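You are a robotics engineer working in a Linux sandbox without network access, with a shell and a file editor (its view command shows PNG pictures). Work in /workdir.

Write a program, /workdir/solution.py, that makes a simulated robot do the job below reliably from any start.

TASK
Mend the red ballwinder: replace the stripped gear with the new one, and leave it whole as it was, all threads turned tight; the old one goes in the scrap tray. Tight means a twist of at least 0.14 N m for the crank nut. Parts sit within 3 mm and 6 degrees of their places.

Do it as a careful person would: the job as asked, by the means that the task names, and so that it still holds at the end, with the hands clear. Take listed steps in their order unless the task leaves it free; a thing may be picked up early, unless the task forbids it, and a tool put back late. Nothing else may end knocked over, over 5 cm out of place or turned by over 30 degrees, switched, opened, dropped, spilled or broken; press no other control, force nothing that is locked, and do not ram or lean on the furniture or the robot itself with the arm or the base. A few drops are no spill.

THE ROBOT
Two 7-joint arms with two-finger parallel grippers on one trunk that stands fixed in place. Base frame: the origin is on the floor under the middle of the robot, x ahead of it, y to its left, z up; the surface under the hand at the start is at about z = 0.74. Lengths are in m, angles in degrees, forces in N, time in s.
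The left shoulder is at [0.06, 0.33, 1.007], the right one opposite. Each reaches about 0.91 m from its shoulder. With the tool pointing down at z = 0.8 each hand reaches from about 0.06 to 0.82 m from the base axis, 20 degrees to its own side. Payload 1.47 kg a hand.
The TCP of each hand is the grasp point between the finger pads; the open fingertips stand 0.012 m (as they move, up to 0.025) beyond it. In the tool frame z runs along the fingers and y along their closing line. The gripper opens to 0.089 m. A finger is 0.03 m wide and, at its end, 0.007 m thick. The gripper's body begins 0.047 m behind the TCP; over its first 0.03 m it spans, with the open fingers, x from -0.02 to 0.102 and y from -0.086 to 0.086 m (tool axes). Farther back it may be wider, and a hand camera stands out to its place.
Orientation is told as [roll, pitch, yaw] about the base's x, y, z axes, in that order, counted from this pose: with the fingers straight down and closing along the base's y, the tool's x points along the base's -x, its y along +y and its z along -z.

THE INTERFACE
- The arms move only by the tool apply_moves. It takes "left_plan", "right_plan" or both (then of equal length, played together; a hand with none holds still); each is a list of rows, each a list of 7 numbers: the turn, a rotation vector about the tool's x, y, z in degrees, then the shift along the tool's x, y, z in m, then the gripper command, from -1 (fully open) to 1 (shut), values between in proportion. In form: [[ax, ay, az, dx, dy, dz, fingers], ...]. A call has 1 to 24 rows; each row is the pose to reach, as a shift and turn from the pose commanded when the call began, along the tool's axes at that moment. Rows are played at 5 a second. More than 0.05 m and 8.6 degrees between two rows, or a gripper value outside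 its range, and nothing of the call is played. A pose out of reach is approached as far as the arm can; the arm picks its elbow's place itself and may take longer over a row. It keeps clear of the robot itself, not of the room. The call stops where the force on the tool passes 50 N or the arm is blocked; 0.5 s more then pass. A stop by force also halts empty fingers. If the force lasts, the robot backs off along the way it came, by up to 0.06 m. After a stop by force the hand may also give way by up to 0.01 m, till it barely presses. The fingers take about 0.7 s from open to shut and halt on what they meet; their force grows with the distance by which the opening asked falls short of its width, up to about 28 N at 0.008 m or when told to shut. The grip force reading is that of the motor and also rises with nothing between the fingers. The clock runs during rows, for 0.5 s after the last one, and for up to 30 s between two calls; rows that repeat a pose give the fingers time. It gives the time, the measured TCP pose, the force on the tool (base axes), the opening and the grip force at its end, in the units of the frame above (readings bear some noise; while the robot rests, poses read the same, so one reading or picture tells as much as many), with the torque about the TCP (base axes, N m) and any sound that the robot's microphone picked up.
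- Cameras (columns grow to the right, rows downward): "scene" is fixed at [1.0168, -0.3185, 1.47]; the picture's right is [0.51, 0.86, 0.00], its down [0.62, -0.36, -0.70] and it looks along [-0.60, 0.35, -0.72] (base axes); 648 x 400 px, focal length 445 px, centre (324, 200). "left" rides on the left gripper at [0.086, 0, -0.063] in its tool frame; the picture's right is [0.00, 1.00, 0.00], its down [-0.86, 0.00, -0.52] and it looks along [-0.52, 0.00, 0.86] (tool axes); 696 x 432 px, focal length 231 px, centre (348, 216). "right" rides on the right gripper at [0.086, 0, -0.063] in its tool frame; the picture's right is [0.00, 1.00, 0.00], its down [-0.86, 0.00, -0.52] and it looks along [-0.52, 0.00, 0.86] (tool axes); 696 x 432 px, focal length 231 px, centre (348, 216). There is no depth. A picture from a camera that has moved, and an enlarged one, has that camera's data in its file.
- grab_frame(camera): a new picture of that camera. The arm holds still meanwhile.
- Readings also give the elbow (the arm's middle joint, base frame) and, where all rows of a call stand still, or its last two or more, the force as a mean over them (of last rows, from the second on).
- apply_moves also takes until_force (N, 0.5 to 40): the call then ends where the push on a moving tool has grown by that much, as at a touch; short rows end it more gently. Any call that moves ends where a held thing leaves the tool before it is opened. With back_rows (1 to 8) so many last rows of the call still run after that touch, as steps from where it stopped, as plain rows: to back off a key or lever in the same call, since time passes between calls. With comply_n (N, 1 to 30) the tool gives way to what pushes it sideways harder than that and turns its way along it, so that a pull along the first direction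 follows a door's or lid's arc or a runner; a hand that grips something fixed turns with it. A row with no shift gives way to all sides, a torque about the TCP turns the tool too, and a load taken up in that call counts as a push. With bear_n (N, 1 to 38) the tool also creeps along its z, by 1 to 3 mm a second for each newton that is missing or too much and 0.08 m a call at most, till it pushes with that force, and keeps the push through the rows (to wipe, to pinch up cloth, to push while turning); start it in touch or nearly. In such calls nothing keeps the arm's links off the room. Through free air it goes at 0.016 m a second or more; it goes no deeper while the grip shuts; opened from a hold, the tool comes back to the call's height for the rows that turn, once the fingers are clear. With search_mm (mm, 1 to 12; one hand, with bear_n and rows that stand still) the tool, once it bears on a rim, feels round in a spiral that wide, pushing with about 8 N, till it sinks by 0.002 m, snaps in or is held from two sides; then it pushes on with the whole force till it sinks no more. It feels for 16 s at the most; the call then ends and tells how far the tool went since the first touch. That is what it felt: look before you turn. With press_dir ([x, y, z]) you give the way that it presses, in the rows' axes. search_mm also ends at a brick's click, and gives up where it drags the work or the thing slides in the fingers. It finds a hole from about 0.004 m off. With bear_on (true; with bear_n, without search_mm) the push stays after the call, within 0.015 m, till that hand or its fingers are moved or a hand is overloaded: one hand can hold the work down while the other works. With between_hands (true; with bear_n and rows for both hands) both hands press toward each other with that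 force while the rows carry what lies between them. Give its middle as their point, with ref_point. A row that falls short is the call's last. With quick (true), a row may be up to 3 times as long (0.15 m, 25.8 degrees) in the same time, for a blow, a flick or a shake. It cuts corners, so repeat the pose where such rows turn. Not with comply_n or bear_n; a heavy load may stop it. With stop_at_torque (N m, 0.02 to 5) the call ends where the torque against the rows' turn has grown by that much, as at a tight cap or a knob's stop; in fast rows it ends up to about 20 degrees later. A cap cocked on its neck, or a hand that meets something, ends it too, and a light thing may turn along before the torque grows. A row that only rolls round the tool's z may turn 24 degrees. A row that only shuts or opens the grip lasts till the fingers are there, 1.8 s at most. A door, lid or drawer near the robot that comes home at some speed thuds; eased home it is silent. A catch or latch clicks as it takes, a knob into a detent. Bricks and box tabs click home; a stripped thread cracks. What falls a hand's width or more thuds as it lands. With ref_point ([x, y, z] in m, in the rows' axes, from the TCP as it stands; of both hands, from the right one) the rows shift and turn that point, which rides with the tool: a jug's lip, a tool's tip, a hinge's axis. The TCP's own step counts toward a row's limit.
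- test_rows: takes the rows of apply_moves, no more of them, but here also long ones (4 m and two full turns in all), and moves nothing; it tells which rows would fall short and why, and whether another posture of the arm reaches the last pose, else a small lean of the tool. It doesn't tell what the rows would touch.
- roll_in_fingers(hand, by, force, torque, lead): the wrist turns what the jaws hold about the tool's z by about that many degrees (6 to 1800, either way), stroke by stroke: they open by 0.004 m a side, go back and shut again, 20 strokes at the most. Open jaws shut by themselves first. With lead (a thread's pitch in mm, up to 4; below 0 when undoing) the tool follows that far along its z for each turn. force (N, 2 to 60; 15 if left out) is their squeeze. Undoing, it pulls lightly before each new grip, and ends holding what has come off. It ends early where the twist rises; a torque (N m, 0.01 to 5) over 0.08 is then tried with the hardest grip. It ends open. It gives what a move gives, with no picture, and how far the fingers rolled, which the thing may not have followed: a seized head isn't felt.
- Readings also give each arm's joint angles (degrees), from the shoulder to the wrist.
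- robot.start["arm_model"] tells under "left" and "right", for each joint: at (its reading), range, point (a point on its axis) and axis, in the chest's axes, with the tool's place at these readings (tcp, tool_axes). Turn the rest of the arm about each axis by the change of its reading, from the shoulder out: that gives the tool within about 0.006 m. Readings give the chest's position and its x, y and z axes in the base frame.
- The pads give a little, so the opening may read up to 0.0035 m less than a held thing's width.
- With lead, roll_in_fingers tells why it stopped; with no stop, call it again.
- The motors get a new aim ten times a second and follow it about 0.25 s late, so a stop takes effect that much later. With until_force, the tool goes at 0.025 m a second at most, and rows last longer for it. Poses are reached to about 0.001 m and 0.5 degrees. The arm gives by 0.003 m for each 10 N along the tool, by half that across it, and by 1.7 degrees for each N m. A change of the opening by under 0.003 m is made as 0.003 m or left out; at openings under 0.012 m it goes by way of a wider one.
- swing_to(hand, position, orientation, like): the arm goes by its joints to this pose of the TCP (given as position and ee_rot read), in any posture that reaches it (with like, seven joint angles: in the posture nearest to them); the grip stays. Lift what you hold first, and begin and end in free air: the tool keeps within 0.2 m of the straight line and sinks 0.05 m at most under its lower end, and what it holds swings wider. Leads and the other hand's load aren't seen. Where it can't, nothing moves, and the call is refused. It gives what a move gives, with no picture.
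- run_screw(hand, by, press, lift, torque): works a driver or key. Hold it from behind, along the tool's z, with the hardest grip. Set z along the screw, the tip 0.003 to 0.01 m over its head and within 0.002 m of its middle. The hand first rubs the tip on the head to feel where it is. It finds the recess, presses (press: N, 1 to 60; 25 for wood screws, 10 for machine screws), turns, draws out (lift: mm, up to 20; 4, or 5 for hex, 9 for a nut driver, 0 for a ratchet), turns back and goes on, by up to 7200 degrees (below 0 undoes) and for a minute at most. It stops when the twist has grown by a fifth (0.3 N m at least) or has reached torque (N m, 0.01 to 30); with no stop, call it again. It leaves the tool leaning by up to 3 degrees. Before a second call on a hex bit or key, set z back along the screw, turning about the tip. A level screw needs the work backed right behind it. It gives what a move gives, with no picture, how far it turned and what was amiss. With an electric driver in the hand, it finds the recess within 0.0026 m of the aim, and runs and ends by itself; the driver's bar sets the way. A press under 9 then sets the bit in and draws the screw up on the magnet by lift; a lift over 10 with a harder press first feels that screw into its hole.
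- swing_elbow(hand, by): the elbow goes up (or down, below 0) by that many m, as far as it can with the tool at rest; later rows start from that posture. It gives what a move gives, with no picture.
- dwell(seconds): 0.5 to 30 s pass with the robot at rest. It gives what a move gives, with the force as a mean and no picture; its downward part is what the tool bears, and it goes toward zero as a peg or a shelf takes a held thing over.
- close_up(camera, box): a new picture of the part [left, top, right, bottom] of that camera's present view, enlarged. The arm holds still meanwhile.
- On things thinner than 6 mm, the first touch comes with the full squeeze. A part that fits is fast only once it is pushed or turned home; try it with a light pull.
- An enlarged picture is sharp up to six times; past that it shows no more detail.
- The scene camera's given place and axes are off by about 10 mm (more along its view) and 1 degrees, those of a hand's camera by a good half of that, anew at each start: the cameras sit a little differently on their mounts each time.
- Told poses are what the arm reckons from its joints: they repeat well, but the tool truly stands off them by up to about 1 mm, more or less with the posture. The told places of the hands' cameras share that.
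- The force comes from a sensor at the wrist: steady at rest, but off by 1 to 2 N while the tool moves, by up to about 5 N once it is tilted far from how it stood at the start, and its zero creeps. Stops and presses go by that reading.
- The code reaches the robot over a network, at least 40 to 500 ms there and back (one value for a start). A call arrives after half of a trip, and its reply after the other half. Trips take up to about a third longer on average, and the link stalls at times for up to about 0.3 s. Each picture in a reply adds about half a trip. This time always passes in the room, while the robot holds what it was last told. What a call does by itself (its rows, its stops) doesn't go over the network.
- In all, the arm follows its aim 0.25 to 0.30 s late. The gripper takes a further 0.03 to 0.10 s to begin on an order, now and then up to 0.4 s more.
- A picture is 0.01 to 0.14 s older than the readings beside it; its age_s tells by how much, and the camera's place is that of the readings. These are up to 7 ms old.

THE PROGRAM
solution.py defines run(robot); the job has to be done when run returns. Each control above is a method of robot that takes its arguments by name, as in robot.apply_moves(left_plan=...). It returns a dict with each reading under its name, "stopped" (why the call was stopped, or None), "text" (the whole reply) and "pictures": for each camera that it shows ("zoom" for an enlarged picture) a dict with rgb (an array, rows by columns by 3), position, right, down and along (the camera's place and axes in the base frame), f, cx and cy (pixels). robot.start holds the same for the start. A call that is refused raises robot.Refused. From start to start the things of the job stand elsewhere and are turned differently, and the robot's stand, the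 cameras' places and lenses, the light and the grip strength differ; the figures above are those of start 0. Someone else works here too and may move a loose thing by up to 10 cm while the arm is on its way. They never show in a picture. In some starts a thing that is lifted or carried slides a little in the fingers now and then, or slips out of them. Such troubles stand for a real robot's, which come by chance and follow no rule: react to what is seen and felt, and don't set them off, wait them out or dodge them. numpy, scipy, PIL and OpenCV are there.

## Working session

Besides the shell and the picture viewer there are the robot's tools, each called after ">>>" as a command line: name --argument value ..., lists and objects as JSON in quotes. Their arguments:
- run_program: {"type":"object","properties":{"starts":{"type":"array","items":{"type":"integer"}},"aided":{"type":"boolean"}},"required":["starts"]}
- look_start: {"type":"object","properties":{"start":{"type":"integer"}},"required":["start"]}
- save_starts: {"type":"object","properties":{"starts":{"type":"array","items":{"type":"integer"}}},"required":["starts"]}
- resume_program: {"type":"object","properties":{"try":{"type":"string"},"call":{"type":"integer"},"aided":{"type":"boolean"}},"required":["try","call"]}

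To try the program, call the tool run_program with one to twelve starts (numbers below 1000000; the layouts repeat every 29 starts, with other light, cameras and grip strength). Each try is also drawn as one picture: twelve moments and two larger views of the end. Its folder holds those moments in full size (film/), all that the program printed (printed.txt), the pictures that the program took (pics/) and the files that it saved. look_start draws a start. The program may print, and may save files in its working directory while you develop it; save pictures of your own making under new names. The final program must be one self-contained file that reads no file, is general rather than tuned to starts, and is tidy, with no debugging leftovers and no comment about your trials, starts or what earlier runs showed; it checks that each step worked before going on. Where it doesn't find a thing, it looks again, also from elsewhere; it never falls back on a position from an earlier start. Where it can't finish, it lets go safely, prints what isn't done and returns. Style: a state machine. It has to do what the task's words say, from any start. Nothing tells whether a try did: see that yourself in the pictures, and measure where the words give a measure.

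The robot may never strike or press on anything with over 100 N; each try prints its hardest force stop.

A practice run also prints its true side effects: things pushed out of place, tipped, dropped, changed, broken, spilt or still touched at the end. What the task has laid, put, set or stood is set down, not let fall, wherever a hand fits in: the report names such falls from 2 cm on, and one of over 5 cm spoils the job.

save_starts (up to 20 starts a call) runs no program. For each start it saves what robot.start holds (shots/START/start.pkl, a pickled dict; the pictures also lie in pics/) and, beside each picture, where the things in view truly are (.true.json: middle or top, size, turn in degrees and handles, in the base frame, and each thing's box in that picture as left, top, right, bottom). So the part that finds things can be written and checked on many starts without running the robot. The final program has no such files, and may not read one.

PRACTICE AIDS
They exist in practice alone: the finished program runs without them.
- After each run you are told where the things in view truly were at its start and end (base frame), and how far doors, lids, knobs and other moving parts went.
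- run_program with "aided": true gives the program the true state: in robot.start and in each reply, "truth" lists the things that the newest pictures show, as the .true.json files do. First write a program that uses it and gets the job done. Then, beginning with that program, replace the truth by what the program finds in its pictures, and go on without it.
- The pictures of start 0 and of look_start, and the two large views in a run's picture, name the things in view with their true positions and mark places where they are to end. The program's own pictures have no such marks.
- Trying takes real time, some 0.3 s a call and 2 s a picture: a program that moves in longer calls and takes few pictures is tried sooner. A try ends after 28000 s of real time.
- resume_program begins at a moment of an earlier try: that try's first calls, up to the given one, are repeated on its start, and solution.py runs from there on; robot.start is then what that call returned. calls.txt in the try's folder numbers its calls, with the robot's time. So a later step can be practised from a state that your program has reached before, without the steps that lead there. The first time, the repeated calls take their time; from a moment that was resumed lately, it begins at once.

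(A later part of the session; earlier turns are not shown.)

>>> run_program --starts '[1,3,6,8,10,16,25,28]' --aided true

```text
start 1: the program ran to its end; ended at 75 s after 51 calls; force stops 0; side effects: none; picture: runs/010_start1/film.png
truly, at the start (base frame, m): ballwinder base middle [0.693, 0.15, 0.798], turned 85.0 degrees; new gear middle [0.568, 0.404, 0.763], turned -89.0 degrees; gear guard middle [0.69, 0.115, 0.78], turned 85.0 degrees; ballwinder crank middle [0.708, 0.103, 0.81], turned 85.0 degrees; crank nut middle [0.689, 0.105, 0.81], turned 85.0 degrees; stripped gear middle [0.689, 0.105, 0.779], turned 85.0 degrees; scrap tray top [0.694, -0.121, 0.744], turned 95.0 degrees; repair board middle [0.64, 0.379, 0.751], turned 103.0 degrees
truly, at the end (base frame, m): ballwinder base middle [0.693, 0.15, 0.798], turned 85.0 degrees; new gear middle [0.568, 0.404, 0.763], turned -89.0 degrees; gear guard middle [0.69, 0.115, 0.78], turned 85.0 degrees; ballwinder crank middle [0.708, 0.103, 0.81], turned 85.0 degrees; crank nut middle [0.689, 0.105, 0.81], turned 85.0 degrees; stripped gear middle [0.689, 0.105, 0.779], turned 85.0 degrees; scrap tray top [0.694, -0.121, 0.744], turned 95.0 degrees; repair board middle [0.64, 0.379, 0.751], turned 103.0 degrees; small yellow t-shirt middle [0.718, -0.318, 0.751], its own corners (two of the hem, then the upper outer ends) [[0.68, -0.212, 0.754], [0.755, -0.205, 0.748], [0.782, -0.281, 0.749], [0.651, -0.296, 0.751]], the middle of its top edge [0.702, -0.208, 0.75], 27% lying open
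.6] stop None
cal t 15.9 p [0.6796, 0.1095, 0.8989] r [0.2, 0.0, 20.4] F [-0.2, -0.6, -0.6] T [0.09, -0.02, 0.0] w 0.0888 q [16.8, 41.6, 4.5, 68.6, -3.4, 69.9, -138.3] stop None
cal t 19.4 p [0.6801, 0.1094, 0.8992] r [-0.1, 0.1, 110.5] F [-0.2, -0.8, 0.2] T [0.1, -0.04, 0.01] w 0.0888 q [27.2, 42.1, -12.0, 68.5, 8.5, 70.1, -54.2] stop None
cal t 22.9 p [0.6795, 0.109, 0.8992] r [0.0, 0.0, -159.6] F [-0.1, -0.6, -0.1] T [0.1, -0.03, 0.01] w 0.0888 q [35.5, 44.1, -25.6, 68.3, 18.5, 71.5, 30.9] stop None
cal t 26.6 p [0.6797, 0.1095, 0.8995] r [0.2, 0.3, -69.5] F [-0.1, -0.2, 0.2] T [0.03, -0.02, 0.0] w 0.0888 q [44.0, 48.4, -41.2, 67.4, 30.3, 74.6, 115.6] stop None
cal t 28.5 p [0.6418, 0.1222, 0.9393] r [0.0, -0.1, -69.7] F [-0.2, 0.0, 0.6] T [0.0, -0.02, 0.0] w 0.0888 q [51.8, 38.7, -46.7, 78.9, 28.3, 74.2, 114.1] stop None
real 44.99139475822449 ['stopped', 'text', '3.53 times; it has an f, cx and cy of its own', 'truth', 'pictures']
   err [-0.6 -0.8  1. ] [-0.09 -0.03  0.02]
   err [ 0.4 -0.3 -0.6] [0.   0.   0.02]
   err [-0.2  0.2  1. ] [0.   0.   0.02]
   err [ 0.1  0.1 -0.5] [0.   0.   0.02]
   err [ 0.1  0.1 -0.3] [0.   0.   0.02]

   err [-0.1  0.4 -0.2] [0.   0.   0.02]
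   err [ 0.  -0.4 -0. ] [0.   0.   0.02]
   err [ 0.  -0.4  0.1] [0.   0.   0.02]
   err [ 0.  -0.4  0.1] [0.   0.   0.02]
   err [ 0.  -0.4  0.1] [0.   0.   0.02]

   err [-0.2  2.  -0. ] [0.   0.   0.02]
   err [-0.4 -1.8 -0.2] [0.   0.   0.02]
   err [ 0.3  0.  -0. ] [0.   0.   0.02]
   err [0.2 0.  0.1] [0.   0.   0.02]
   err [ 0.2 -0.1  0.1] [0.   0.   0.02]

   err [-0.3  0.8  0. ] [-0.07  0.19 -0.28]
   err [ 0.1 -0.7  0.7] [-0.03  0.09 -0.28]
   err [-0.3  0.6 -0.8] [ 0.1  -0.28  0.32]
   err [ 0.2 -0.7  0.8] [-0.03  0.09  0.22]
   err [-0.3  0.4 -0.6] [-0.03  0.09 -0.28]

real 83.51407217979431
ng t 63.3 p [0.4985, 0.3936, 0.9299] r [-0.1, 0.0, 48.3] F [-0.2, -0.5, 0.3] T [0.08, -0.03, 0.01] w 0.0888 q [27.3, -3.2, -35.1, 126.3, -2.1, 56.3, -138.3] stop None
ng t 65.8 p [0.5482, 0.4014, 0.8804] r [-0.1, 0.0, 48.5] F [0.0, -0.5, 0.0] T [0.07, 0.01, 0.02] w 0.0888 q [29.2, 13.2, -39.3, 119.1, 10.7, 51.1, -147.7] stop None
ng t 70.1 p [0.5482, 0.401, 0.8805] r [0.0, 0.0, 168.3] F [-0.5, -0.4, 0.4] T [0.06, -0.07, 0.01] w 0.0888 q [45.5, 18.2, -57.1, 118.7, 19.4, 52.7, -34.0] stop None
ng t 74.4 p [0.5481, 0.4009, 0.8803] r [0.0, -0.2, -71.7] F [-0.2, -0.5, -0.2] T [0.05, -0.03, 0.01] w 0.0888 q [60.3, 35.4, -77.7, 116.9, 40.4, 61.4, 71.5] stop None
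real 112.41928386688232

start 3: the program ran to its end; ended at 65 s after 52 calls; force stops 0; side effects: none; picture: runs/010_start3/film.png
truly, at the start (base frame, m): ballwinder base middle [0.579, 0.035, 0.798], turned -77.0 degrees; new gear middle [0.666, -0.309, 0.762], turned -147.0 degrees; gear guard middle [0.571, 0.069, 0.78], turned -77.0 degrees; ballwinder crank middle [0.55, 0.074, 0.81], turned -77.0 degrees; crank nut middle [0.569, 0.079, 0.81], turned -77.0 degrees; stripped gear middle [0.569, 0.079, 0.779], turned -77.0 degrees; scrap tray top [0.661, 0.217, 0.744], turned -85.0 degrees
truly, at the end (base frame, m): ballwinder base middle [0.579, 0.035, 0.798], turned -77.0 degrees; new gear middle [0.666, -0.309, 0.762], turned -147.0 degrees; gear guard middle [0.571, 0.069, 0.78], turned -77.0 degrees; ballwinder crank middle [0.55, 0.074, 0.81], turned -77.0 degrees; crank nut middle [0.569, 0.079, 0.81], turned -77.0 degrees; stripped gear middle [0.569, 0.079, 0.779], turned -77.0 degrees; scrap tray top [0.661, 0.217, 0.744], turned -85.0 degrees; repair board middle [0.731, -0.253, 0.751], turned -86.0 degrees; small yellow t-shirt middle [0.653, 0.417, 0.751], its own corners (two of the hem, then the upper outer ends) [[0.688, 0.311, 0.754], [0.612, 0.306, 0.748], [0.588, 0.383, 0.749], [0.72, 0.393, 0.751]], the middle of its top edge [0.665, 0.307, 0.75], 27% lying open; bead organiser red lid middle [0.287, -0.549, 0.786], turned to -0.0 degrees (shut 0.0, open 110.0)
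truly, parts that move: bead organiser red lid turns from 0 (shut) to 110 (open) degrees: -0 at the start, -0 to -0 on the way, -0 at the end; bead organiser orange lid turns from 0 (shut) to 110 (open) degrees: -0 at the start, -0 to -0 on the way, -0 at the end; bead organiser yellow lid turns from 0 (shut) to 110 (open) degrees: -0 at the start, -0 to -0 on the way, -0 at the end; bead organiser green lid turns from 0 (shut) to 110 (open) degrees: -0 at the start, -0 to -0 on the way, -0 at the end; bead organiser blue lid turns from 0 (shut) to 110 (open) degrees: -0 at the start, -0 to -0 on the way, -0 at the end
.0, -139.3] stop None
cal t 13.9 p [0.56, 0.0844, 0.9005] r [-0.4, -0.1, 14.1] F [0.0, -0.1, 0.1] T [0.01, 0.0, 0.01] w 0.0888 q [19.7, 20.0, 7.2, 102.5, -2.7, 57.3, -138.0] stop None
cal t 17.8 p [0.5602, 0.0839, 0.8996] r [-0.3, 0.0, 103.8] F [0.2, 0.0, 0.0] T [0.0, 0.03, 0.01] w 0.0888 q [29.3, 20.1, -3.4, 102.3, 1.1, 57.4, -50.7] stop None
cal t 20.8 p [0.5605, 0.0835, 0.9] r [0.2, 0.2, -165.9] F [-0.1, 0.0, 0.3] T [0.0, -0.02, 0.0] w 0.0888 q [41.1, 20.9, -17.0, 102.2, 7.1, 57.7, 35.5] stop None
cal t 23.8 p [0.5605, 0.0836, 0.9005] r [0.2, 0.0, -76.1] F [0.0, 0.0, 0.3] T [0.01, 0.01, 0.0] w 0.0888 q [51.3, 22.6, -28.8, 101.9, 12.3, 58.5, 121.9] stop None
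cal t 25.2 p [0.5242, 0.1015, 0.9403] r [0.3, -0.1, -76.3] F [0.1, -0.2, 0.4] T [0.03, 0.01, 0.0] w 0.0888 q [54.6, 11.6, -30.4, 109.0, 6.6, 60.8, 125.3] stop None
real 40.818115234375 ['stopped', 'text', '3.69 times; it has an f, cx and cy of its own', 'truth', 'pictures']
   err [-0.5 -0.2  0.4] [-0.05  0.19 -0.05]
   err [ 0.8  0.  -0.2] [-0.07  0.29  0.05]
   err [-0.1  0.4  0.1] [ 0.34 -0.12  0.05]
   err [0.2 0.6 0.3] [-0.27 -0.17 -0.35]
   err [-0.  -0.3 -0.7] [-0.07 -0.12  0.15]

   err [ 0.2 -0.3  0.3] [0.17 0.14 0.15]
   err [-0.1 -0.5  0.2] [ 0.    0.   -0.25]
   err [ 0.2 -0.3  0.2] [ 0.1   0.02 -0.15]
   err [-0.7  0.5 -1. ] [0.1  0.02 0.35]
   err [ 0.1 -0.4  0.1] [ 0.    0.   -0.25]

   err [0.6 0.5 0.5] [0.   0.   0.05]
   err [-0.4 -0.1  0.4] [0.   0.   0.05]
   err [-0.2  0.1 -0.6] [0.   0.   0.05]
   err [ 0.7 -0.7  0.8] [-0.07 -0.12  0.05]
   err [-0.7  0.6 -0.8] [0.   0.   0.05]

   err [ 0.9 -0.8 -0.5] [-0.02  0.1  -0.05]
   err [-0.6  0.8  0.8] [-0.12  0.07 -0.05]
   err [ 0.4  0.2 -0.6] [-0.02  0.1  -0.05]
   err [0.3 0.  0.6] [ 0.36 -0.22 -0.05]
   err [-1.1 -0.1 -0.4] [-0.12  0.07 -0.05]

real 72.18997168540955
ng t 56.1 p [0.5953, -0.3111, 0.9293] r [0.2, -0.2, -38.1] F [-0.2, 0.0, -0.3] T [0.01, -0.01, 0.0] w 0.0888 q [6.9, 14.2, -5.3, 105.5, 1.5, 60.1, -141.0] stop None
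ng t 57.5 p [0.6462, -0.31, 0.88] r [0.1, -0.1, -38.2] F [-0.2, 0.1, -0.4] T [-0.02, -0.02, 0.0] w 0.0888 q [5.8, 26.9, -4.6, 95.6, 2.5, 57.4, -141.5] stop None
ng t 61.3 p [0.6464, -0.3099, 0.8803] r [0.0, 0.0, -158.3] F [0.0, 0.0, -0.2] T [-0.01, 0.01, 0.0] w 0.0888 q [21.9, 29.0, -24.1, 95.0, 13.3, 58.8, -28.2] stop None
ng t 65.1 p [0.6462, -0.3095, 0.8802] r [-0.3, 0.0, 81.8] F [-0.2, 0.0, 0.0] T [0.01, -0.04, 0.0] w 0.0888 q [37.6, 34.6, -44.5, 94.7, 26.9, 61.6, 83.4] stop None
real 99.9706199169159

start 6: the program ran to its end; ended at 61 s after 51 calls; force stops 0; side effects: none; picture: runs/010_start6/film.png
truly, at the start (base frame, m): ballwinder base middle [0.701, 0.112, 0.798], turned 113.0 degrees; new gear middle [0.588, 0.429, 0.765], turned -179.0 degrees; gear guard middle [0.715, 0.08, 0.78], turned 113.0 degrees; ballwinder crank middle [0.737, 0.078, 0.81], turned 113.0 degrees; crank nut middle [0.719, 0.071, 0.81], turned 113.0 degrees; stripped gear middle [0.719, 0.071, 0.779], turned 113.0 degrees; scrap tray top [0.682, -0.095, 0.744], turned 82.0 degrees
truly, at the end (base frame, m): ballwinder base middle [0.701, 0.112, 0.798], turned 113.0 degrees; new gear middle [0.588, 0.429, 0.765], turned -179.0 degrees; gear guard middle [0.715, 0.08, 0.78], turned 113.0 degrees; ballwinder crank middle [0.737, 0.078, 0.81], turned 113.0 degrees; crank nut middle [0.719, 0.071, 0.81], turned 113.0 degrees; scrap tray top [0.682, -0.095, 0.744], turned 82.0 degrees; repair board middle [0.615, 0.385, 0.751], turned 108.0 degrees; small yellow t-shirt middle [0.668, -0.305, 0.751], its own corners (two of the hem, then the upper outer ends) [[0.635, -0.197, 0.754], [0.71, -0.194, 0.748], [0.733, -0.271, 0.749], [0.602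, -0.279, 0.751]], the middle of its top edge [0.657, -0.194, 0.75], 27% lying open
 12.0 p [0.7103, 0.0752, 0.9021] r [-0.1, -0.1, 18.9] F [0.1, -0.5, 0.6] T [0.07, 0.01, 0.0] w 0.0887 q [19.2, 55.5, 5.2, 44.3, -4.4, 80.2, -138.2] stop None
cal t 15.2 p [0.7105, 0.0753, 0.9015] r [-0.1, -0.1, 108.8] F [0.1, -0.1, -0.1] T [0.01, 0.01, 0.01] w 0.0887 q [24.2, 56.1, -6.9, 43.4, 5.6, 80.7, -51.7] stop None
cal t 18.2 p [0.7107, 0.0755, 0.9014] r [-0.1, 0.0, -160.9] F [-0.1, -0.2, 0.0] T [0.03, -0.01, 0.0] w 0.0887 q [30.4, 57.9, -23.0, 42.5, 19.4, 82.3, 34.0] stop None
cal t 21.2 p [0.7103, 0.0749, 0.9011] r [0.4, 0.0, -71.2] F [0.1, 0.0, -0.1] T [-0.01, 0.01, 0.0] w 0.0887 q [34.6, 58.8, -33.4, 43.9, 28.1, 82.6, 120.8] stop None
cal t 22.5 p [0.6725, 0.0894, 0.9411] r [0.5, 0.0, -71.5] F [0.1, -0.3, 0.3] T [0.03, 0.02, 0.01] w 0.0887 q [42.3, 45.2, -36.4, 63.0, 25.2, 78.7, 118.3] stop None
real 37.88367056846619 ['stopped', 'text', '3.55 times; it has an f, cx and cy of its own', 'truth', 'pictures']
   err [-0.4 -0.5 -0.8] [-0.13  0.38 -0.06]
   err [-0.1 -0.  -0.2] [ 0.1  -0.28  0.04]
   err [-0.1 -0.2 -0.3] [ 0.1  -0.28 -0.06]
   err [ 0.1 -0.3  1.1] [-0.22  0.35 -0.06]
   err [ 0.4  0.6 -0.1] [ 0.25  0.19 -0.06]

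   err [-0.6 -0.4  0.3] [-0.38 -0.13 -0.06]
   err [-0.2  0.8 -0.3] [ 0.1  -0.28 -0.06]
   err [ 0.4 -0.7 -0.4] [ 0.35  0.22 -0.06]
   err [0.3 0.1 0.5] [-0.28 -0.1  -0.06]
   err [-1.   0.9 -0.4] [-0.13  0.38  0.54]

   err [ 1.2 -0.6  0.2] [ 0.19 -0.25 -0.46]
   err [0.4 0.1 0.4] [-0.28 -0.1   0.14]
   err [-0.8  0.5 -1.1] [0.44 0.25 0.14]
   err [ 0.5 -0.8  0.7] [-0.28 -0.1   0.04]
   err [-0.2  0.3  0.7] [-0.28 -0.1   0.04]

   err [-0.5 -1.  -1. ] [ 0.32  0.   -0.16]
   err [ 0.2 -0.   0.3] [ 0.32  0.   -0.16]
   err [ 0.2 -0.1  0.5] [-0.16  0.16 -0.16]
   err [ 0.1  0.4 -1.1] [-0.16  0.16  0.44]
   err [-0.2  0.3 -0.2] [ 0.16 -0.47 -0.06]

real 72.49852299690247
ng t 52.3 p [0.5185, 0.4154, 0.9296] r [-0.3, 0.0, 50.7] F [0.1, -0.1, 0.0] T [0.0, 0.02, 0.0] w 0.0887 q [12.9, 1.7, -23.7, 121.6, 1.1, 56.7, -140.8] stop None
ng t 53.5 p [0.568, 0.4256, 0.8797] r [-0.2, 0.0, 50.8] F [0.2, -0.1, 0.7] T [0.01, 0.02, 0.0] w 0.0887 q [14.7, 16.1, -27.2, 113.7, 9.5, 52.2, -146.5] stop None
ng t 57.3 p [0.5675, 0.4246, 0.8802] r [0.0, 0.0, 171.0] F [0.0, -0.2, 0.1] T [0.03, 0.0, 0.0] w 0.0887 q [29.5, 19.1, -43.3, 113.6, 16.2, 53.4, -31.0] stop None
ng t 61.1 p [0.5678, 0.4247, 0.8805] r [0.1, 0.0, -69.1] F [-0.3, -0.3, 0.0] T [0.04, -0.03, 0.0] w 0.0887 q [47.3, 29.8, -65.2, 112.4, 32.0, 58.3, 78.2] stop None
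real 99.10547018051147

start 8: the program ran to its end; ended at 73 s after 52 calls; force stops 0; side effects: none; picture: runs/010_start8/film.png
truly, at the start (base frame, m): ballwinder base middle [0.659, -0.051, 0.798], turned 122.0 degrees; new gear middle [0.747, 0.204, 0.764], turned 157.0 degrees; gear guard middle [0.678, -0.081, 0.78], turned 122.0 degrees; ballwinder crank middle [0.699, -0.079, 0.81], turned 122.0 degrees; crank nut middle [0.683, -0.089, 0.81], turned 122.0 degrees; stripped gear middle [0.683, -0.089, 0.779], turned 122.0 degrees; scrap tray top [0.756, -0.281, 0.744], turned 95.0 degrees
truly, at the end (base frame, m): ballwinder base middle [0.659, -0.051, 0.798], turned 122.0 degrees; new gear middle [0.747, 0.204, 0.764], turned 157.0 degrees; gear guard middle [0.678, -0.081, 0.78], turned 122.0 degrees; ballwinder crank middle [0.699, -0.079, 0.81], turned 122.0 degrees; crank nut middle [0.683, -0.089, 0.81], turned 122.0 degrees; scrap tray top [0.756, -0.281, 0.744], turned 95.0 degrees; repair board middle [0.73, 0.144, 0.751], turned 86.0 degrees; small yellow t-shirt middle [0.718, -0.53, 0.751], its own corners (two of the hem, then the upper outer ends) [[0.698, -0.42, 0.754], [0.773, -0.425, 0.748], [0.787, -0.504, 0.749], [0.655, -0.497, 0.751]], the middle of its top edge [0.72, -0.419, 0.75], 27% lying open
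-0.0936, 0.9014] r [-0.1, -0.1, -19.3] F [0.0, 0.0, 0.0] T [0.01, 0.0, 0.0] w 0.0888 q [17.9, 41.6, 5.1, 68.3, -3.7, 70.2, -137.8] stop None
cal t 19.6 p [0.6741, -0.0931, 0.9009] r [-0.1, 0.1, -109.1] F [0.2, 0.1, 0.4] T [-0.01, 0.03, 0.0] w 0.0888 q [28.0, 42.1, -11.0, 68.2, 8.0, 70.5, -53.9] stop None
cal t 23.0 p [0.6742, -0.0935, 0.9004] r [-0.1, 0.0, 160.9] F [-0.1, -0.5, -0.5] T [0.05, -0.02, 0.0] w 0.0888 q [37.7, 44.3, -27.0, 68.0, 19.5, 71.8, 30.5] stop None
cal t 26.4 p [0.6745, -0.0932, 0.9006] r [-0.2, -0.2, 70.9] F [0.0, 0.2, 0.3] T [-0.01, 0.01, 0.0] w 0.0888 q [45.9, 48.6, -42.1, 67.3, 31.5, 74.8, 115.2] stop None
cal t 27.7 p [0.6359, -0.1081, 0.9399] r [-0.1, -0.1, 70.9] F [-0.3, 0.7, -0.3] T [-0.1, 0.0, -0.01] w 0.0888 q [52.7, 38.1, -45.6, 79.2, 27.4, 73.8, 114.8] stop None
real 47.21408700942993 ['stopped', 'text', '3.66 times; it has an f, cx and cy of its own', 'truth', 'pictures']
   err [-0.1  1.  -1.2] [-0.13 -0.06  0.15]
   err [-0.3 -0.   0.9] [-0.09  0.03  0.25]
   err [ 0.4 -0.3 -0. ] [-0.09  0.03  0.25]
   err [-0.5  0.1 -0.2] [-0.09  0.03 -0.25]
   err [-0.4  0.1 -0.2] [-0.09  0.03 -0.25]

   err [ 1.  -0.6  0.8] [ 0.44 -0.26  0.15]
   err [-0.7  0.7 -0.5] [0.07 0.51 0.25]
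   err [ 0.6 -0.5  0.9] [-0.13 -0.06 -0.25]
   err [-0.2  0.1 -0.5] [-0.09  0.03 -0.25]
   err [-0.2 -0.  -0.4] [-0.09  0.03  0.15]

   err [ 0.1 -0.   0.4] [ 0.35 -0.22  0.15]
   err [-0.   0.4 -0.7] [-0.09  0.03  0.15]
   err [0.1 0.4 0.5] [-0.09  0.03 -0.35]
   err [-0.2 -0.2 -0.1] [-0.13 -0.06  0.25]
   err [-0.2 -0.3 -0.5] [-0.09  0.03  0.25]

   err [ 2.  -1.4  1.3] [ 0.19 -0.06 -0.45]
   err [-1.7  1.5 -0.7] [ 0.28 -0.1   0.25]
   err [-0.  -0.1  0.3] [-0.16  0.16 -0.35]
   err [-0.1 -0.   0. ] [-0.16  0.16  0.25]
   err [ 0.1  0.7 -0.5] [ 0.32 -0.    0.25]

real 82.47817850112915
ng t 61.4 p [0.6784, 0.2172, 0.9284] r [0.1, 0.0, 29.9] F [-0.2, -0.2, -0.5] T [0.02, -0.04, 0.01] w 0.0888 q [10.4, 33.4, -0.1, 77.1, 0.0, 69.6, -139.8] stop None
ng t 63.6 p [0.7288, 0.2098, 0.8815] r [0.1, -0.1, 30.0] F [-0.1, 0.0, -0.2] T [0.0, -0.02, 0.0] w 0.0888 q [10.1, 48.3, 0.3, 60.1, -0.3, 71.6, -139.7] stop None
ng t 68.4 p [0.7278, 0.2098, 0.8802] r [0.0, 0.0, 150.0] F [-0.3, 0.3, -0.3] T [-0.05, -0.04, 0.01] w 0.0888 q [21.3, 49.8, -20.1, 60.1, 15.9, 72.5, -26.9] stop None
ng t 72.4 p [0.7273, 0.2098, 0.8791] r [0.0, 0.1, -89.9] F [-0.1, 0.1, -0.4] T [-0.02, -0.01, 0.01] w 0.0888 q [30.5, 54.0, -38.6, 59.4, 31.3, 75.8, 86.9] stop None
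real 110.94232749938965

start 10: the program ran to its end; ended at 64 s after 51 calls; force stops 0; side effects: none; picture: runs/010_start10/film.png
truly, at the start (base frame, m): ballwinder base middle [0.699, 0.037, 0.798], turned 36.0 degrees; new gear middle [0.777, 0.277, 0.765], turned 82.0 degrees; gear guard middle [0.67, 0.016, 0.78], turned 36.0 degrees; ballwinder crank middle [0.674, -0.005, 0.81], turned 36.0 degrees; crank nut middle [0.662, 0.011, 0.81], turned 36.0 degrees; stripped gear middle [0.662, 0.011, 0.779], turned 36.0 degrees; scrap tray top [0.748, -0.212, 0.744], turned 88.0 degrees
truly, at the end (base frame, m): ballwinder base middle [0.699, 0.037, 0.798], turned 36.0 degrees; new gear middle [0.777, 0.277, 0.765], turned 82.0 degrees; gear guard middle [0.67, 0.016, 0.78], turned 36.0 degrees; ballwinder crank middle [0.674, -0.005, 0.81], turned 36.0 degrees; crank nut middle [0.662, 0.011, 0.81], turned 36.0 degrees; stripped gear middle [0.662, 0.011, 0.779], turned 36.0 degrees; scrap tray top [0.748, -0.212, 0.744], turned 88.0 degrees; repair board middle [0.739, 0.279, 0.751], turned 101.0 degrees
p [0.6532, 0.0155, 0.9011] r [0.0, 0.2, 12.1] F [0.0, -0.2, 0.3] T [0.04, -0.03, 0.01] w 0.0888 q [23.4, 45.7, 7.8, 61.5, -5.7, 73.2, -137.3] stop None
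cal t 17.5 p [0.6526, 0.0159, 0.9002] r [0.1, 0.3, 102.1] F [0.0, 0.1, 0.2] T [-0.01, -0.01, 0.01] w 0.0888 q [31.3, 45.2, -6.0, 62.5, 4.8, 72.4, -52.2] stop None
cal t 20.5 p [0.6528, 0.0157, 0.9009] r [0.2, -0.2, -167.8] F [-0.6, -0.3, -0.2] T [0.06, -0.09, 0.0] w 0.0888 q [40.5, 47.3, -22.4, 61.5, 17.2, 74.2, 32.2] stop None
cal t 23.5 p [0.6523, 0.0156, 0.8997] r [0.0, 0.0, -77.7] F [-0.1, -0.3, 0.1] T [0.04, -0.02, 0.01] w 0.0888 q [48.3, 50.5, -37.4, 61.4, 28.9, 76.4, 117.3] stop None
cal t 24.9 p [0.6172, 0.0339, 0.9405] r [0.1, -0.1, -78.0] F [-0.3, -0.3, 0.2] T [0.04, -0.04, -0.01] w 0.0888 q [54.6, 39.5, -40.4, 74.2, 25.3, 75.0, 116.5] stop None
real 40.66927456855774 ['stopped', 'text', '3.60 times; it has an f, cx and cy of its own', 'truth', 'pictures']
   err [ 0.3  0.3 -0.4] [ 0.1   0.02 -0.02]
   err [ 0.3  0.1 -0.4] [ 0.    0.   -0.02]
   err [-0.6  0.1  0.6] [ 0.    0.   -0.02]
   err [ 0.5  0.1 -0.4] [ 0.    0.   -0.02]
   err [-0.8 -1.1  0.7] [ 0.    0.   -0.02]

   err [ 1.   0.9 -0.6] [0.   0.   0.08]
   err [-0.4 -0.5 -0.3] [ 0.1   0.02 -0.02]
   err [-0.1  0.7  0.8] [0.   0.   0.08]
   err [-0.4 -0.2 -0.2] [ 0.    0.   -0.02]
   err [-0.3  0.  -0.1] [ 0.    0.   -0.02]

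   err [ 0.8 -0.6 -0.2] [ 0.1   0.02 -0.02]
   err [-0.2 -0.3  0.2] [ 0.    0.   -0.02]
   err [-0.2 -0.2 -0.1] [ 0.    0.   -0.02]
   err [ 0.2  1.1 -0.3] [ 0.    0.   -0.02]
   err [ 0.  -0.2 -0.2] [ 0.    0.   -0.02]

   err [-0.3 -0.3  1.2] [0.   0.   0.08]
   err [-0.2 -0.5 -0.4] [ 0.    0.   -0.02]
   err [-0.3  0.8 -0.3] [ 0.    0.   -0.02]
   err [ 0.8 -0.6 -0.4] [ 0.    0.   -0.02]
   err [-0.1  0.5  1. ] [ 0.    0.   -0.02]

real 71.43838572502136
ng t 54.8 p [0.7073, 0.2826, 0.931] r [0.1, 0.1, 35.5] F [-0.6, 0.2, 0.2] T [-0.02, -0.1, 0.0] w 0.0888 q [6.4, 38.5, -3.4, 68.5, 2.2, 73.2, -141.4] stop None
ng t 56.0 p [0.7573, 0.2793, 0.8822] r [0.1, 0.0, 35.6] F [0.2, 0.0, 1.1] T [-0.01, 0.02, 0.0] w 0.0888 q [5.4, 56.1, -2.7, 46.4, 2.2, 77.6, -141.0] stop None
ng t 59.8 p [0.7574, 0.2789, 0.8811] r [-0.1, -0.3, 155.5] F [-0.3, 0.1, 0.3] T [-0.02, -0.05, -0.01] w 0.0888 q [11.9, 57.7, -18.3, 45.3, 15.5, 79.1, -25.8] stop None
ng t 63.7 p [0.7573, 0.2793, 0.8808] r [-0.3, 0.0, -84.4] F [-0.4, -0.2, 0.4] T [0.04, -0.06, 0.0] w 0.0888 q [18.1, 60.7, -35.3, 44.5, 30.6, 81.7, 89.5] stop None
real 96.81247568130493

start 16: the program ran to its end; ended at 75 s after 51 calls; force stops 0; side effects: none; picture: runs/010_start16/film.png
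truly, at the start (base frame, m): ballwinder base middle [0.654, 0.066, 0.798], turned -3.0 degrees; new gear middle [0.71, 0.211, 0.765], turned 76.0 degrees; gear guard middle [0.619, 0.068, 0.78], turned -3.0 degrees; ballwinder crank middle [0.608, 0.05, 0.81], turned -3.0 degrees; crank nut middle [0.609, 0.069, 0.81], turned -3.0 degrees; scrap tray top [0.727, -0.221, 0.744], turned 106.0 degrees
truly, at the end (base frame, m): ballwinder base middle [0.654, 0.066, 0.798], turned -3.0 degrees; new gear middle [0.71, 0.211, 0.765], turned 76.0 degrees; gear guard middle [0.619, 0.068, 0.78], turned -3.0 degrees; ballwinder crank middle [0.608, 0.05, 0.81], turned -3.0 degrees; crank nut middle [0.609, 0.069, 0.81], turned -3.0 degrees; scrap tray top [0.727, -0.221, 0.744], turned 106.0 degrees; repair board middle [0.744, 0.237, 0.751], turned 81.0 degrees; small yellow t-shirt middle [0.706, -0.445, 0.751], its own corners (two of the hem, then the upper outer ends) [[0.69, -0.334, 0.754], [0.765, -0.342, 0.748], [0.776, -0.421, 0.749], [0.644, -0.409, 0.751]], the middle of its top edge [0.712, -0.334, 0.75], 27% lying open
 None
cal t 14.5 p [0.6001, 0.0741, 0.9006] r [0.0, -0.1, 14.5] F [-0.1, 0.0, 0.0] T [-0.01, -0.01, -0.01] w 0.0888 q [21.6, 27.9, 4.7, 90.6, -2.5, 61.6, -138.6] stop None
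cal t 18.8 p [0.5992, 0.0734, 0.8997] r [0.0, 0.1, 104.3] F [0.0, 0.1, 0.0] T [-0.01, 0.0, 0.0] w 0.0888 q [31.7, 28.0, -7.8, 90.7, 4.3, 61.5, -53.0] stop None
cal t 22.2 p [0.5994, 0.0731, 0.8993] r [0.0, -0.2, -165.6] F [-0.2, 0.0, -0.1] T [-0.02, -0.02, 0.01] w 0.0888 q [42.0, 29.5, -20.8, 90.2, 11.6, 62.5, 32.7] stop None
cal t 25.7 p [0.5993, 0.0736, 0.8994] r [-0.1, 0.2, -75.5] F [0.5, -0.2, -0.1] T [0.03, 0.05, 0.0] w 0.0888 q [54.3, 33.1, -37.0, 89.8, 21.3, 64.5, 117.0] stop None
cal t 27.5 p [0.5627, 0.0904, 0.9394] r [-0.1, 0.1, -75.4] F [0.1, -0.1, 0.1] T [0.0, 0.01, 0.0] w 0.0888 q [59.6, 22.4, -40.1, 98.1, 15.7, 65.3, 119.6] stop None
real 43.145700216293335 ['stopped', 'text', '3.64 times; it has an f, cx and cy of its own', 'truth', 'pictures']
   err [1.  0.1 0.9] [-0.17 -0.15  0.07]
   err [ 0.   0.3 -0.5] [-0.07 -0.12  0.07]
   err [-0.1 -0.3 -0.2] [-0.    0.41  0.07]
   err [-0.1 -0.4  0.7] [ 0.37 -0.22  0.07]
   err [ 0.2  0.6 -0.5] [-0.17 -0.15  0.07]

   err [-0.5 -0.   0.6] [ 0.02  0.32 -0.43]
   err [-0.3 -0.2 -0.6] [-0.17 -0.15  0.07]
   err [ 0.7 -0.3  0.3] [-0.07 -0.12  0.07]
   err [-0.3  0.7 -0.7] [-0.    0.41  0.07]
   err [-0.5 -0.6  1.2] [ 0.39 -0.31  0.07]

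   err [ 0.6  0.1 -0.5] [-0.07 -0.12  0.07]
   err [-0.4  0.8 -0.5] [-0.17 -0.15  0.07]
   err [ 0.3 -0.4 -0. ] [-0.    0.41  0.07]
   err [-0.4 -0.1  0.7] [-0.17 -0.15 -0.43]
   err [ 0.6  0.6 -0.9] [-0.17 -0.15  0.07]

   err [-1.6 -1.5  0.4] [0.46 0.22 0.07]
   err [-0.1  0.3 -0.7] [-0.17 -0.15  0.07]
   err [1.  0.1 0.7] [-0.17 -0.15  0.07]
   err [ 0.2  0.5 -0.2] [0.02 0.32 0.07]
   err [0.  0.1 0.3] [ 0.19  0.05 -0.13]

real 79.99250221252441
ng t 62.8 p [0.6414, 0.2235, 0.9298] r [0.2, 0.2, 29.8] F [0.2, 0.0, -0.2] T [0.0, 0.03, 0.0] w 0.0888 q [16.4, 25.4, -7.4, 89.4, 3.4, 65.7, -142.0] stop None
ng t 65.2 p [0.69, 0.2145, 0.881] r [0.2, 0.2, 29.7] F [-0.1, -0.1, -0.2] T [0.0, -0.01, 0.0] w 0.0888 q [14.8, 38.5, -6.3, 76.9, 4.3, 65.1, -142.2] stop None
ng t 70.3 p [0.6901, 0.2147, 0.8802] r [0.1, 0.0, 149.8] F [0.1, 0.0, -0.1] T [-0.01, 0.02, 0.0] w 0.0888 q [28.7, 41.1, -26.8, 76.8, 18.9, 66.5, -30.1] stop None
ng t 74.5 p [0.6896, 0.2143, 0.8806] r [0.0, 0.0, -90.2] F [0.1, -0.2, -0.4] T [0.0, 0.02, 0.0] w 0.0888 q [41.3, 48.0, -47.9, 75.8, 35.5, 71.4, 81.8] stop None
real 109.49386715888977

start 25: the program ran to its end; ended at 65 s after 52 calls; force stops 0; side effects: none; picture: runs/010_start25/film.png
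truly, at the start (base frame, m): ballwinder base middle [0.548, -0.087, 0.798], turned 142.0 degrees; new gear middle [0.696, 0.181, 0.763], turned -94.0 degrees; gear guard middle [0.576, -0.108, 0.78], turned 142.0 degrees; ballwinder crank middle [0.595, -0.1, 0.81], turned 142.0 degrees; crank nut middle [0.583, -0.115, 0.81], turned 142.0 degrees; stripped gear middle [0.584, -0.114, 0.779], turned 142.0 degrees; scrap tray top [0.668, -0.271, 0.744], turned 101.0 degrees; scrap tray middle [0.668, -0.271, 0.75], turned 101.0 degrees; small yellow t-shirt middle [0.643, -0.518, 0.751], its own corners (two of the hem, then the upper outer ends) [[0.617, -0.408, 0.754], [0.693, -0.411, 0.748], [0.71, -0.489, 0.749], [0.578, -0.488, 0.751]], the middle of its top edge [0.64, -0.407, 0.75], 27% lying open
truly, at the end (base frame, m): ballwinder base middle [0.548, -0.087, 0.798], turned 142.0 degrees; new gear middle [0.696, 0.181, 0.763], turned -94.0 degrees; gear guard middle [0.576, -0.108, 0.78], turned 142.0 degrees; ballwinder crank middle [0.595, -0.1, 0.81], turned 142.0 degrees; crank nut middle [0.583, -0.115, 0.81], turned 142.0 degrees; scrap tray top [0.668, -0.271, 0.744], turned 101.0 degrees; repair board middle [0.632, 0.18, 0.751], turned 80.0 degrees; small yellow t-shirt middle [0.643, -0.518, 0.751], its own corners (two of the hem, then the upper outer ends) [[0.617, -0.408, 0.754], [0.693, -0.411, 0.748], [0.71, -0.489, 0.749], [0.578, -0.488, 0.751]], the middle of its top edge [0.64, -0.407, 0.75], 27% lying open; scrap tray middle [0.668, -0.271, 0.75], turned 101.0 degrees
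one
cal t 12.0 p [0.5744, -0.1192, 0.9019] r [0.0, -0.1, -17.8] F [0.1, 0.2, 0.5] T [-0.01, 0.0, 0.0] w 0.0888 q [19.9, 19.8, 2.7, 102.4, -1.2, 57.8, -139.1] stop None
cal t 15.0 p [0.5737, -0.119, 0.9007] r [0.3, 0.0, -107.7] F [-0.2, 0.4, 0.0] T [-0.06, -0.02, 0.0] w 0.0888 q [29.2, 19.7, -7.6, 102.8, 2.8, 57.4, -51.9] stop None
cal t 18.1 p [0.5744, -0.1194, 0.9014] r [0.1, 0.4, 162.2] F [-0.3, 0.1, 0.2] T [0.0, -0.05, 0.0] w 0.0888 q [38.7, 20.5, -18.4, 102.6, 7.1, 57.8, 35.4] stop None
cal t 21.2 p [0.5738, -0.1195, 0.9007] r [-0.3, 0.0, 72.1] F [-0.5, 0.1, 0.1] T [-0.01, -0.07, 0.0] w 0.0888 q [50.8, 22.7, -32.6, 102.5, 14.0, 58.6, 120.8] stop None
cal t 22.6 p [0.5366, -0.1349, 0.9413] r [-0.3, -0.1, 72.3] F [-0.2, 0.3, 0.5] T [-0.04, -0.04, 0.0] w 0.0888 q [54.6, 11.6, -34.6, 109.4, 7.4, 60.9, 124.7] stop None
real 40.010668992996216 ['stopped', 'text', '3.66 times; it has an f, cx and cy of its own', 'truth', 'pictures']
   err [-0.1  0.8 -0.3] [0.06 0.19 0.05]
   err [ 0.1 -0.7 -0.6] [-0.    0.32  0.05]
   err [-0.1  0.7  0.5] [-0.35 -0.1   0.05]
   err [ 0.2  0.4 -0.6] [ 0.41 -0.03  0.05]
   err [-0.1 -0.7  0.4] [-0.32 -0.01 -0.45]

   err [ 0.2 -0.1  0.2] [ 0.38 -0.12  0.05]
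   err [-0.2  0.6 -0.9] [-0.35 -0.1   0.05]
   err [-0.  -0.2 -0. ] [0.09 0.29 0.05]
   err [-0.1  0.1 -0.3] [ 0.07 -0.44  0.05]
   err [ 0.3 -0.   1.2] [0.09 0.29 0.05]

   err [ 0.3 -0.5 -0.6] [0.09 0.29 0.05]
   err [-0.3  0.5  0.4] [-0.25 -0.13  0.05]
   err [-0.2  0.3  0.2] [-0.25 -0.13  0.05]
   err [ 0.4 -0.5 -0.8] [ 0.41 -0.03  0.05]
   err [-0.   0.1  0.3] [-0.35 -0.1  -0.45]

   err [ 0.7 -0.3  0.2] [0.25 0.13 0.15]
   err [-0.5  0.7 -0.4] [0.25 0.13 0.15]
   err [ 0.3 -0.3 -0.5] [-0.09 -0.29  0.15]
   err [ 0.1 -0.3  0.7] [-0.51  0.05 -0.35]
   err [-0.3  0.7 -0.4] [0.25 0.13 0.15]

real 74.24249625205994
ng t 54.8 p [0.6282, 0.1971, 0.9307] r [0.0, 0.1, 26.9] F [-0.1, 0.1, 0.0] T [-0.02, -0.01, 0.0] w 0.0888 q [12.4, 23.6, 0.8, 91.9, -0.3, 64.6, -139.8] stop None
ng t 56.2 p [0.6764, 0.1858, 0.8807] r [0.1, 0.2, 26.8] F [0.1, 0.0, -0.5] T [0.0, 0.01, 0.01] w 0.0888 q [12.3, 36.6, 1.2, 79.9, -0.7, 63.8, -139.6] stop None
ng t 60.1 p [0.6764, 0.1858, 0.8808] r [0.0, 0.2, 146.8] F [-0.1, 0.0, 0.0] T [0.0, -0.01, -0.01] w 0.0888 q [27.3, 37.8, -19.6, 80.2, 13.3, 64.1, -27.5] stop None
ng t 64.8 p [0.6767, 0.184, 0.8804] r [0.3, 0.1, -93.3] F [0.2, 0.0, 0.1] T [0.0, 0.04, -0.01] w 0.0888 q [41.9, 43.8, -41.6, 79.2, 29.6, 67.9, 83.9] stop None
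real 103.73832941055298

start 28: the program ran to its end; ended at 77 s after 52 calls; force stops 0; side effects: none; picture: runs/010_start28/film.png
truly, at the start (base frame, m): ballwinder base middle [0.552, -0.042, 0.798], turned -108.0 degrees; new gear middle [0.709, -0.222, 0.765], turned -75.0 degrees; gear guard middle [0.563, -0.008, 0.78], turned -108.0 degrees; ballwinder crank middle [0.548, 0.007, 0.81], turned -108.0 degrees; crank nut middle [0.566, 0.001, 0.81], turned -108.0 degrees; stripped gear middle [0.566, 0.001, 0.779], turned -108.0 degrees; scrap tray top [0.6, 0.209, 0.744], turned -96.0 degrees; scrap tray middle [0.6, 0.209, 0.75], turned -96.0 degrees; small yellow t-shirt middle [0.595, 0.41, 0.751], its own corners (two of the hem, then the upper outer ends) [[0.636, 0.306, 0.754], [0.561, 0.297, 0.748], [0.532, 0.372, 0.749], [0.663, 0.39, 0.751]], the middle of its top edge [0.613, 0.301, 0.75], 27% lying open
truly, at the end (base frame, m): ballwinder base middle [0.552, -0.042, 0.798], turned -108.0 degrees; new gear middle [0.709, -0.222, 0.765], turned -75.0 degrees; gear guard middle [0.563, -0.008, 0.78], turned -108.0 degrees; ballwinder crank middle [0.548, 0.007, 0.81], turned -108.0 degrees; crank nut middle [0.566, 0.001, 0.81], turned -108.0 degrees; stripped gear middle [0.566, 0.001, 0.779], turned -108.0 degrees; scrap tray top [0.6, 0.209, 0.744], turned -96.0 degrees; repair board middle [0.709, -0.254, 0.751], turned -83.0 degrees; small yellow t-shirt middle [0.595, 0.41, 0.751], its own corners (two of the hem, then the upper outer ends) [[0.636, 0.306, 0.754], [0.561, 0.297, 0.748], [0.532, 0.372, 0.749], [0.663, 0.39, 0.751]], the middle of its top edge [0.613, 0.301, 0.75], 27% lying open; scrap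 tray middle [0.6, 0.209, 0.75], turned -96.0 degrees
, 0.0062, 0.9013] r [0.1, -0.4, 7.1] F [0.2, -0.4, -0.5] T [0.07, 0.03, 0.0] w 0.0888 q [24.7, 27.4, 10.4, 91.6, -5.8, 61.3, -136.2] stop None
cal t 18.1 p [0.5581, 0.0067, 0.9011] r [-0.1, -0.1, 97.3] F [-0.1, -0.1, 0.1] T [0.03, -0.02, -0.01] w 0.0888 q [34.9, 27.0, -2.3, 91.6, 1.0, 61.3, -50.4] stop None
cal t 22.3 p [0.5588, 0.0067, 0.9008] r [0.0, 0.2, -172.9] F [0.1, -0.5, -0.4] T [0.06, 0.02, 0.0] w 0.0888 q [46.9, 28.1, -17.2, 91.5, 9.0, 61.7, 34.4] stop None
cal t 25.7 p [0.5586, 0.0061, 0.9002] r [0.1, 0.0, -82.7] F [0.2, -0.3, -0.3] T [0.04, 0.03, 0.0] w 0.0888 q [59.2, 31.2, -33.0, 91.0, 18.4, 63.2, 119.0] stop None
cal t 27.4 p [0.5246, 0.0279, 0.9403] r [0.2, -0.1, -82.9] F [0.4, -0.1, -0.2] T [0.02, 0.07, 0.0] w 0.0888 q [63.7, 20.4, -35.5, 99.3, 13.0, 64.2, 121.4] stop None
real 43.84434127807617 ['stopped', 'text', '3.68 times; it has an f, cx and cy of its own', 'truth', 'pictures']
   err [-1.   0.3 -0.6] [-0.01  0.1  -0.13]
   err [ 0.4 -0.1 -0.2] [-0.01  0.1  -0.13]
   err [0.3 0.1 0.7] [-0.01  0.1   0.27]
   err [ 0.1  0.1 -0.4] [-0.01  0.1  -0.13]
   err [ 0.1  0.1 -0.3] [-0.01  0.1  -0.13]

   err [-0.7 -0.9 -0.7] [-0.16 -0.32  0.37]
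   err [-0.3  1.6  1.4] [-0.01  0.1  -0.13]
   err [ 0.6 -0.2 -0.1] [-0.01  0.1  -0.13]
   err [-0.3  0.1  0.2] [-0.01  0.1  -0.13]
   err [ 0.8 -0.   0.3] [ 0.37 -0.56  0.37]

   err [-0.4 -0.3 -0.8] [ 0.09  0.11 -0.13]
   err [-0.2  0.1  0.4] [-0.01  0.1  -0.13]
   err [-0.2  0.1  0.2] [-0.01  0.1  -0.13]
   err [ 0.6 -0.4 -0.8] [ 0.09  0.11 -0.13]
   err [-0.4  0.1  0.2] [-0.01  0.1   0.37]

   err [-0.2 -0.1 -0.1] [-0.16 -0.32 -0.13]
   err [ 0.3  1.1 -0.2] [ 0.09  0.11 -0.13]
   err [-0.2 -0.3 -0.1] [-0.01  0.1   0.37]
   err [ 0.8 -0.3 -0.4] [-0.06 -0.31 -0.13]
   err [-0.2 -0.2  0.8] [-0.01  0.1  -0.13]

real 82.23231935501099
ng t 65.5 p [0.6397, -0.2334, 0.931] r [-0.1, -0.1, -30.7] F [0.0, 0.0, -0.2] T [0.0, 0.0, 0.01] w 0.0888 q [10.6, 24.3, -1.3, 90.7, 0.5, 65.0, -140.2] stop None
ng t 67.8 p [0.6896, -0.2244, 0.882] r [-0.1, -0.1, -30.7] F [-0.1, 0.2, -0.1] T [-0.03, -0.02, 0.0] w 0.0888 q [10.1, 37.5, -0.8, 78.2, 0.4, 64.2, -140.0] stop None
ng t 72.8 p [0.689, -0.2242, 0.8805] r [-0.2, 0.1, -150.4] F [-0.1, 0.0, 0.0] T [0.01, -0.02, 0.0] w 0.0888 q [24.6, 39.4, -21.6, 78.1, 15.2, 65.3, -28.4] stop None
ng t 77.0 p [0.6893, -0.225, 0.8801] r [-0.1, 0.0, 89.4] F [-0.2, -0.2, 0.0] T [0.03, -0.03, -0.01] w 0.0888 q [37.6, 45.0, -42.1, 77.3, 30.5, 69.1, 83.8] stop None
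real 115.69010281562805
```

```bash
cd /workdir; ls runs; grep -h real runs/01*/printed.txt | cut -c1-40 | tr '\n' ' '; echo; cat runs/*_start6/printed.txt | cut -c1-250
```

```text
002_start1
004_start0
005_start0
006_start0
007_start0
008_start0
009_start0
010_start1
010_start10
010_start16
010_start25
010_start28
010_start3
010_start6
010_start8
real 5.843972206115723 real 8.456917762756348 real 44.99139475822449 ['stopped', 'text real 83.51407217979431 real 112.41928386688232 real 5.521666049957275 real 7.30864405632019 real 40.66927456855774 ['stopped', 'text real 71.43838572502136 real 96.81247568130493 real 5.491573333740234 real 7.986132860183716 real 43.145700216293335 ['stopped', 'tex real 79.99250221252441 real 109.49386715888977 real 5.410779714584351 real 7.01038384437561 real 40.010668992996216 ['stopped', 'tex real 74.24249625205994 real 103.73832941055298 real 4.92967677116394 real 7.29591965675354 real 43.84434127807617 ['stopped', 'text real 82.23231935501099 real 115.69010281562805 real 4.939240217208862 real 6.807497262954712 real 40.818115234375 ['stopped', 'text', real 72.18997168540955 real 99.9706199169159 real 5.091696500778198 real 6.818652868270874 real 37.88367056846619 ['stopped', 'text real 72.49852299690247 real 99.10547018051147 real 7.147907733917236 real 9.343003273010254 real 47.21408700942993 ['stopped', 'text real 82.47817850112915 real 110.94232749938965 
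swing t 1.7 p [0.52, 0.2002, 1.0197] r [-0.1, 0.2, -0.2] F [0.4, -0.4, -0.3] T [0.06, 0.06, 0.0] w 0.0887 q [18.7, 0.1, -3.0, 108.1, 0.2, 71.9, -164.6] stop None
[np.float64(15.757681925330303), np.float64(-0.028207872047367744), 0, np.float64(108.28125373972821), 0, np.float64(71.74695413231916), np.float64(-164.2423180746697)]
swing t 3.5 p [0.5204, -0.2004, 1.0202] r [0.1, 0.1, 0.0] F [-0.8, 0.0, 0.2] T [0.01, -0.12, 0.02] w 0.0887 q [20.9, 0.1, -5.2, 108.0, 0.1, 71.9, -164.4] stop None
[np.float64(15.721611110861508), np.float64(0.02622701607468869), 0, np.float64(108.13670317225969), 0, np.float64(71.83706981166561), np.float64(-164.2783888891385)]
real 5.091696500778198
real 6.818652868270874
park t 6.0 p [0.4487, 0.4499, 1.0807] r [0.0, -0.3, 57.4] F [0.1, -0.4, -0.4] T [0.06, 0.02, 0.01] w 0.0887 q [-1.7, -14.5, -13.2, 113.1, -3.6, 80.9, -136.6] stop None
park t 8.1 p [0.4489, -0.4499, 1.0803] r [0.0, 0.0, -57.2] F [-0.2, 0.2, 0.0] T [-0.03, -0.01, 0.01] w 0.0887 q [-0.9, -14.4, -14.0, 112.9, -3.5, 81.1, -136.7] stop None
cal t 10.7 p [0.6638, 0.0923, 0.9619] r [0.0, -0.2, 18.9] F [0.4, -0.3, 1.1] T [0.04, 0.05, 0.01] w 0.0887 q [18.2, 37.9, 5.3, 64.6, -3.5, 77.5, -137.9] stop None
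cal t 12.0 p [0.7103, 0.0752, 0.9021] r [-0.1, -0.1, 18.9] F [0.1, -0.5, 0.6] T [0.07, 0.01, 0.0] w 0.0887 q [19.2, 55.5, 5.2, 44.3, -4.4, 80.2, -138.2] stop None
cal t 15.2 p [0.7105, 0.0753, 0.9015] r [-0.1, -0.1, 108.8] F [0.1, -0.1, -0.1] T [0.01, 0.01, 0.01] w 0.0887 q [24.2, 56.1, -6.9, 43.4, 5.6, 80.7, -51.7] stop None
cal t 18.2 p [0.7107, 0.0755, 0.9014] r [-0.1, 0.0, -160.9] F [-0.1, -0.2, 0.0] T [0.03, -0.01, 0.0] w 0.0887 q [30.4, 57.9, -23.0, 42.5, 19.4, 82.3, 34.0] stop None
cal t 21.2 p [0.7103, 0.0749, 0.9011] r [0.4, 0.0, -71.2] F [0.1, 0.0, -0.1] T [-0.01, 0.01, 0.0] w 0.0887 q [34.6, 58.8, -33.4, 43.9, 28.1, 82.6, 120.8] stop None
cal t 22.5 p [0.6725, 0.0894, 0.9411] r [0.5, 0.0, -71.5] F [0.1, -0.3, 0.3] T [0.03, 0.02, 0.01] w 0.0887 q [42.3, 45.2, -36.4, 63.0, 25.2, 78.7, 118.3] stop None
real 37.88367056846619 ['stopped', 'text', '3.55 times; it has an f, cx and cy of its own', 'truth', 'pictures']
   err [-0.4 -0.5 -0.8] [-0.13  0.38 -0.06]
   err [-0.1 -0.  -0.2] [ 0.1  -0.28  0.04]
   err [-0.1 -0.2 -0.3] [ 0.1  -0.28 -0.06]
   err [ 0.1 -0.3  1.1] [-0.22  0.35 -0.06]
   err [ 0.4  0.6 -0.1] [ 0.25  0.19 -0.06]

   err [-0.6 -0.4  0.3] [-0.38 -0.13 -0.06]
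   err [-0.2  0.8 -0.3] [ 0.1  -0.28 -0.06]
   err [ 0.4 -0.7 -0.4] [ 0.35  0.22 -0.06]
   err [0.3 0.1 0.5] [-0.28 -0.1  -0.06]
   err [-1.   0.9 -0.4] [-0.13  0.38  0.54]

   err [ 1.2 -0.6  0.2] [ 0.19 -0.25 -0.46]
   err [0.4 0.1 0.4] [-0.28 -0.1   0.14]
   err [-0.8  0.5 -1.1] [0.44 0.25 0.14]
   err [ 0.5 -0.8  0.7] [-0.28 -0.1   0.04]
   err [-0.2  0.3  0.7] [-0.28 -0.1   0.04]

   err [-0.5 -1.  -1. ] [ 0.32  0.   -0.16]
   err [ 0.2 -0.   0.3] [ 0.32  0.   -0.16]
   err [ 0.2 -0.1  0.5] [-0.16  0.16 -0.16]
   err [ 0.1  0.4 -1.1] [-0.16  0.16  0.44]
   err [-0.2  0.3 -0.2] [ 0.16 -0.47 -0.06]

real 72.49852299690247
ng t 52.3 p [0.5185, 0.4154, 0.9296] r [-0.3, 0.0, 50.7] F [0.1, -0.1, 0.0] T [0.0, 0.02, 0.0] w 0.0887 q [12.9, 1.7, -23.7, 121.6, 1.1, 56.7, -140.8] stop None
ng t 53.5 p [0.568, 0.4256, 0.8797] r [-0.2, 0.0, 50.8] F [0.2, -0.1, 0.7] T [0.01, 0.02, 0.0] w 0.0887 q [14.7, 16.1, -27.2, 113.7, 9.5, 52.2, -146.5] stop None
ng t 57.3 p [0.5675, 0.4246, 0.8802] r [0.0, 0.0, 171.0] F [0.0, -0.2, 0.1] T [0.03, 0.0, 0.0] w 0.0887 q [29.5, 19.1, -43.3, 113.6, 16.2, 53.4, -31.0] stop None
ng t 61.1 p [0.5678, 0.4247, 0.8805] r [0.1, 0.0, -69.1] F [-0.3, -0.3, 0.0] T [0.04, -0.03, 0.0] w 0.0887 q [47.3, 29.8, -65.2, 112.4, 32.0, 58.3, 78.2] stop None
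real 99.10547018051147
```

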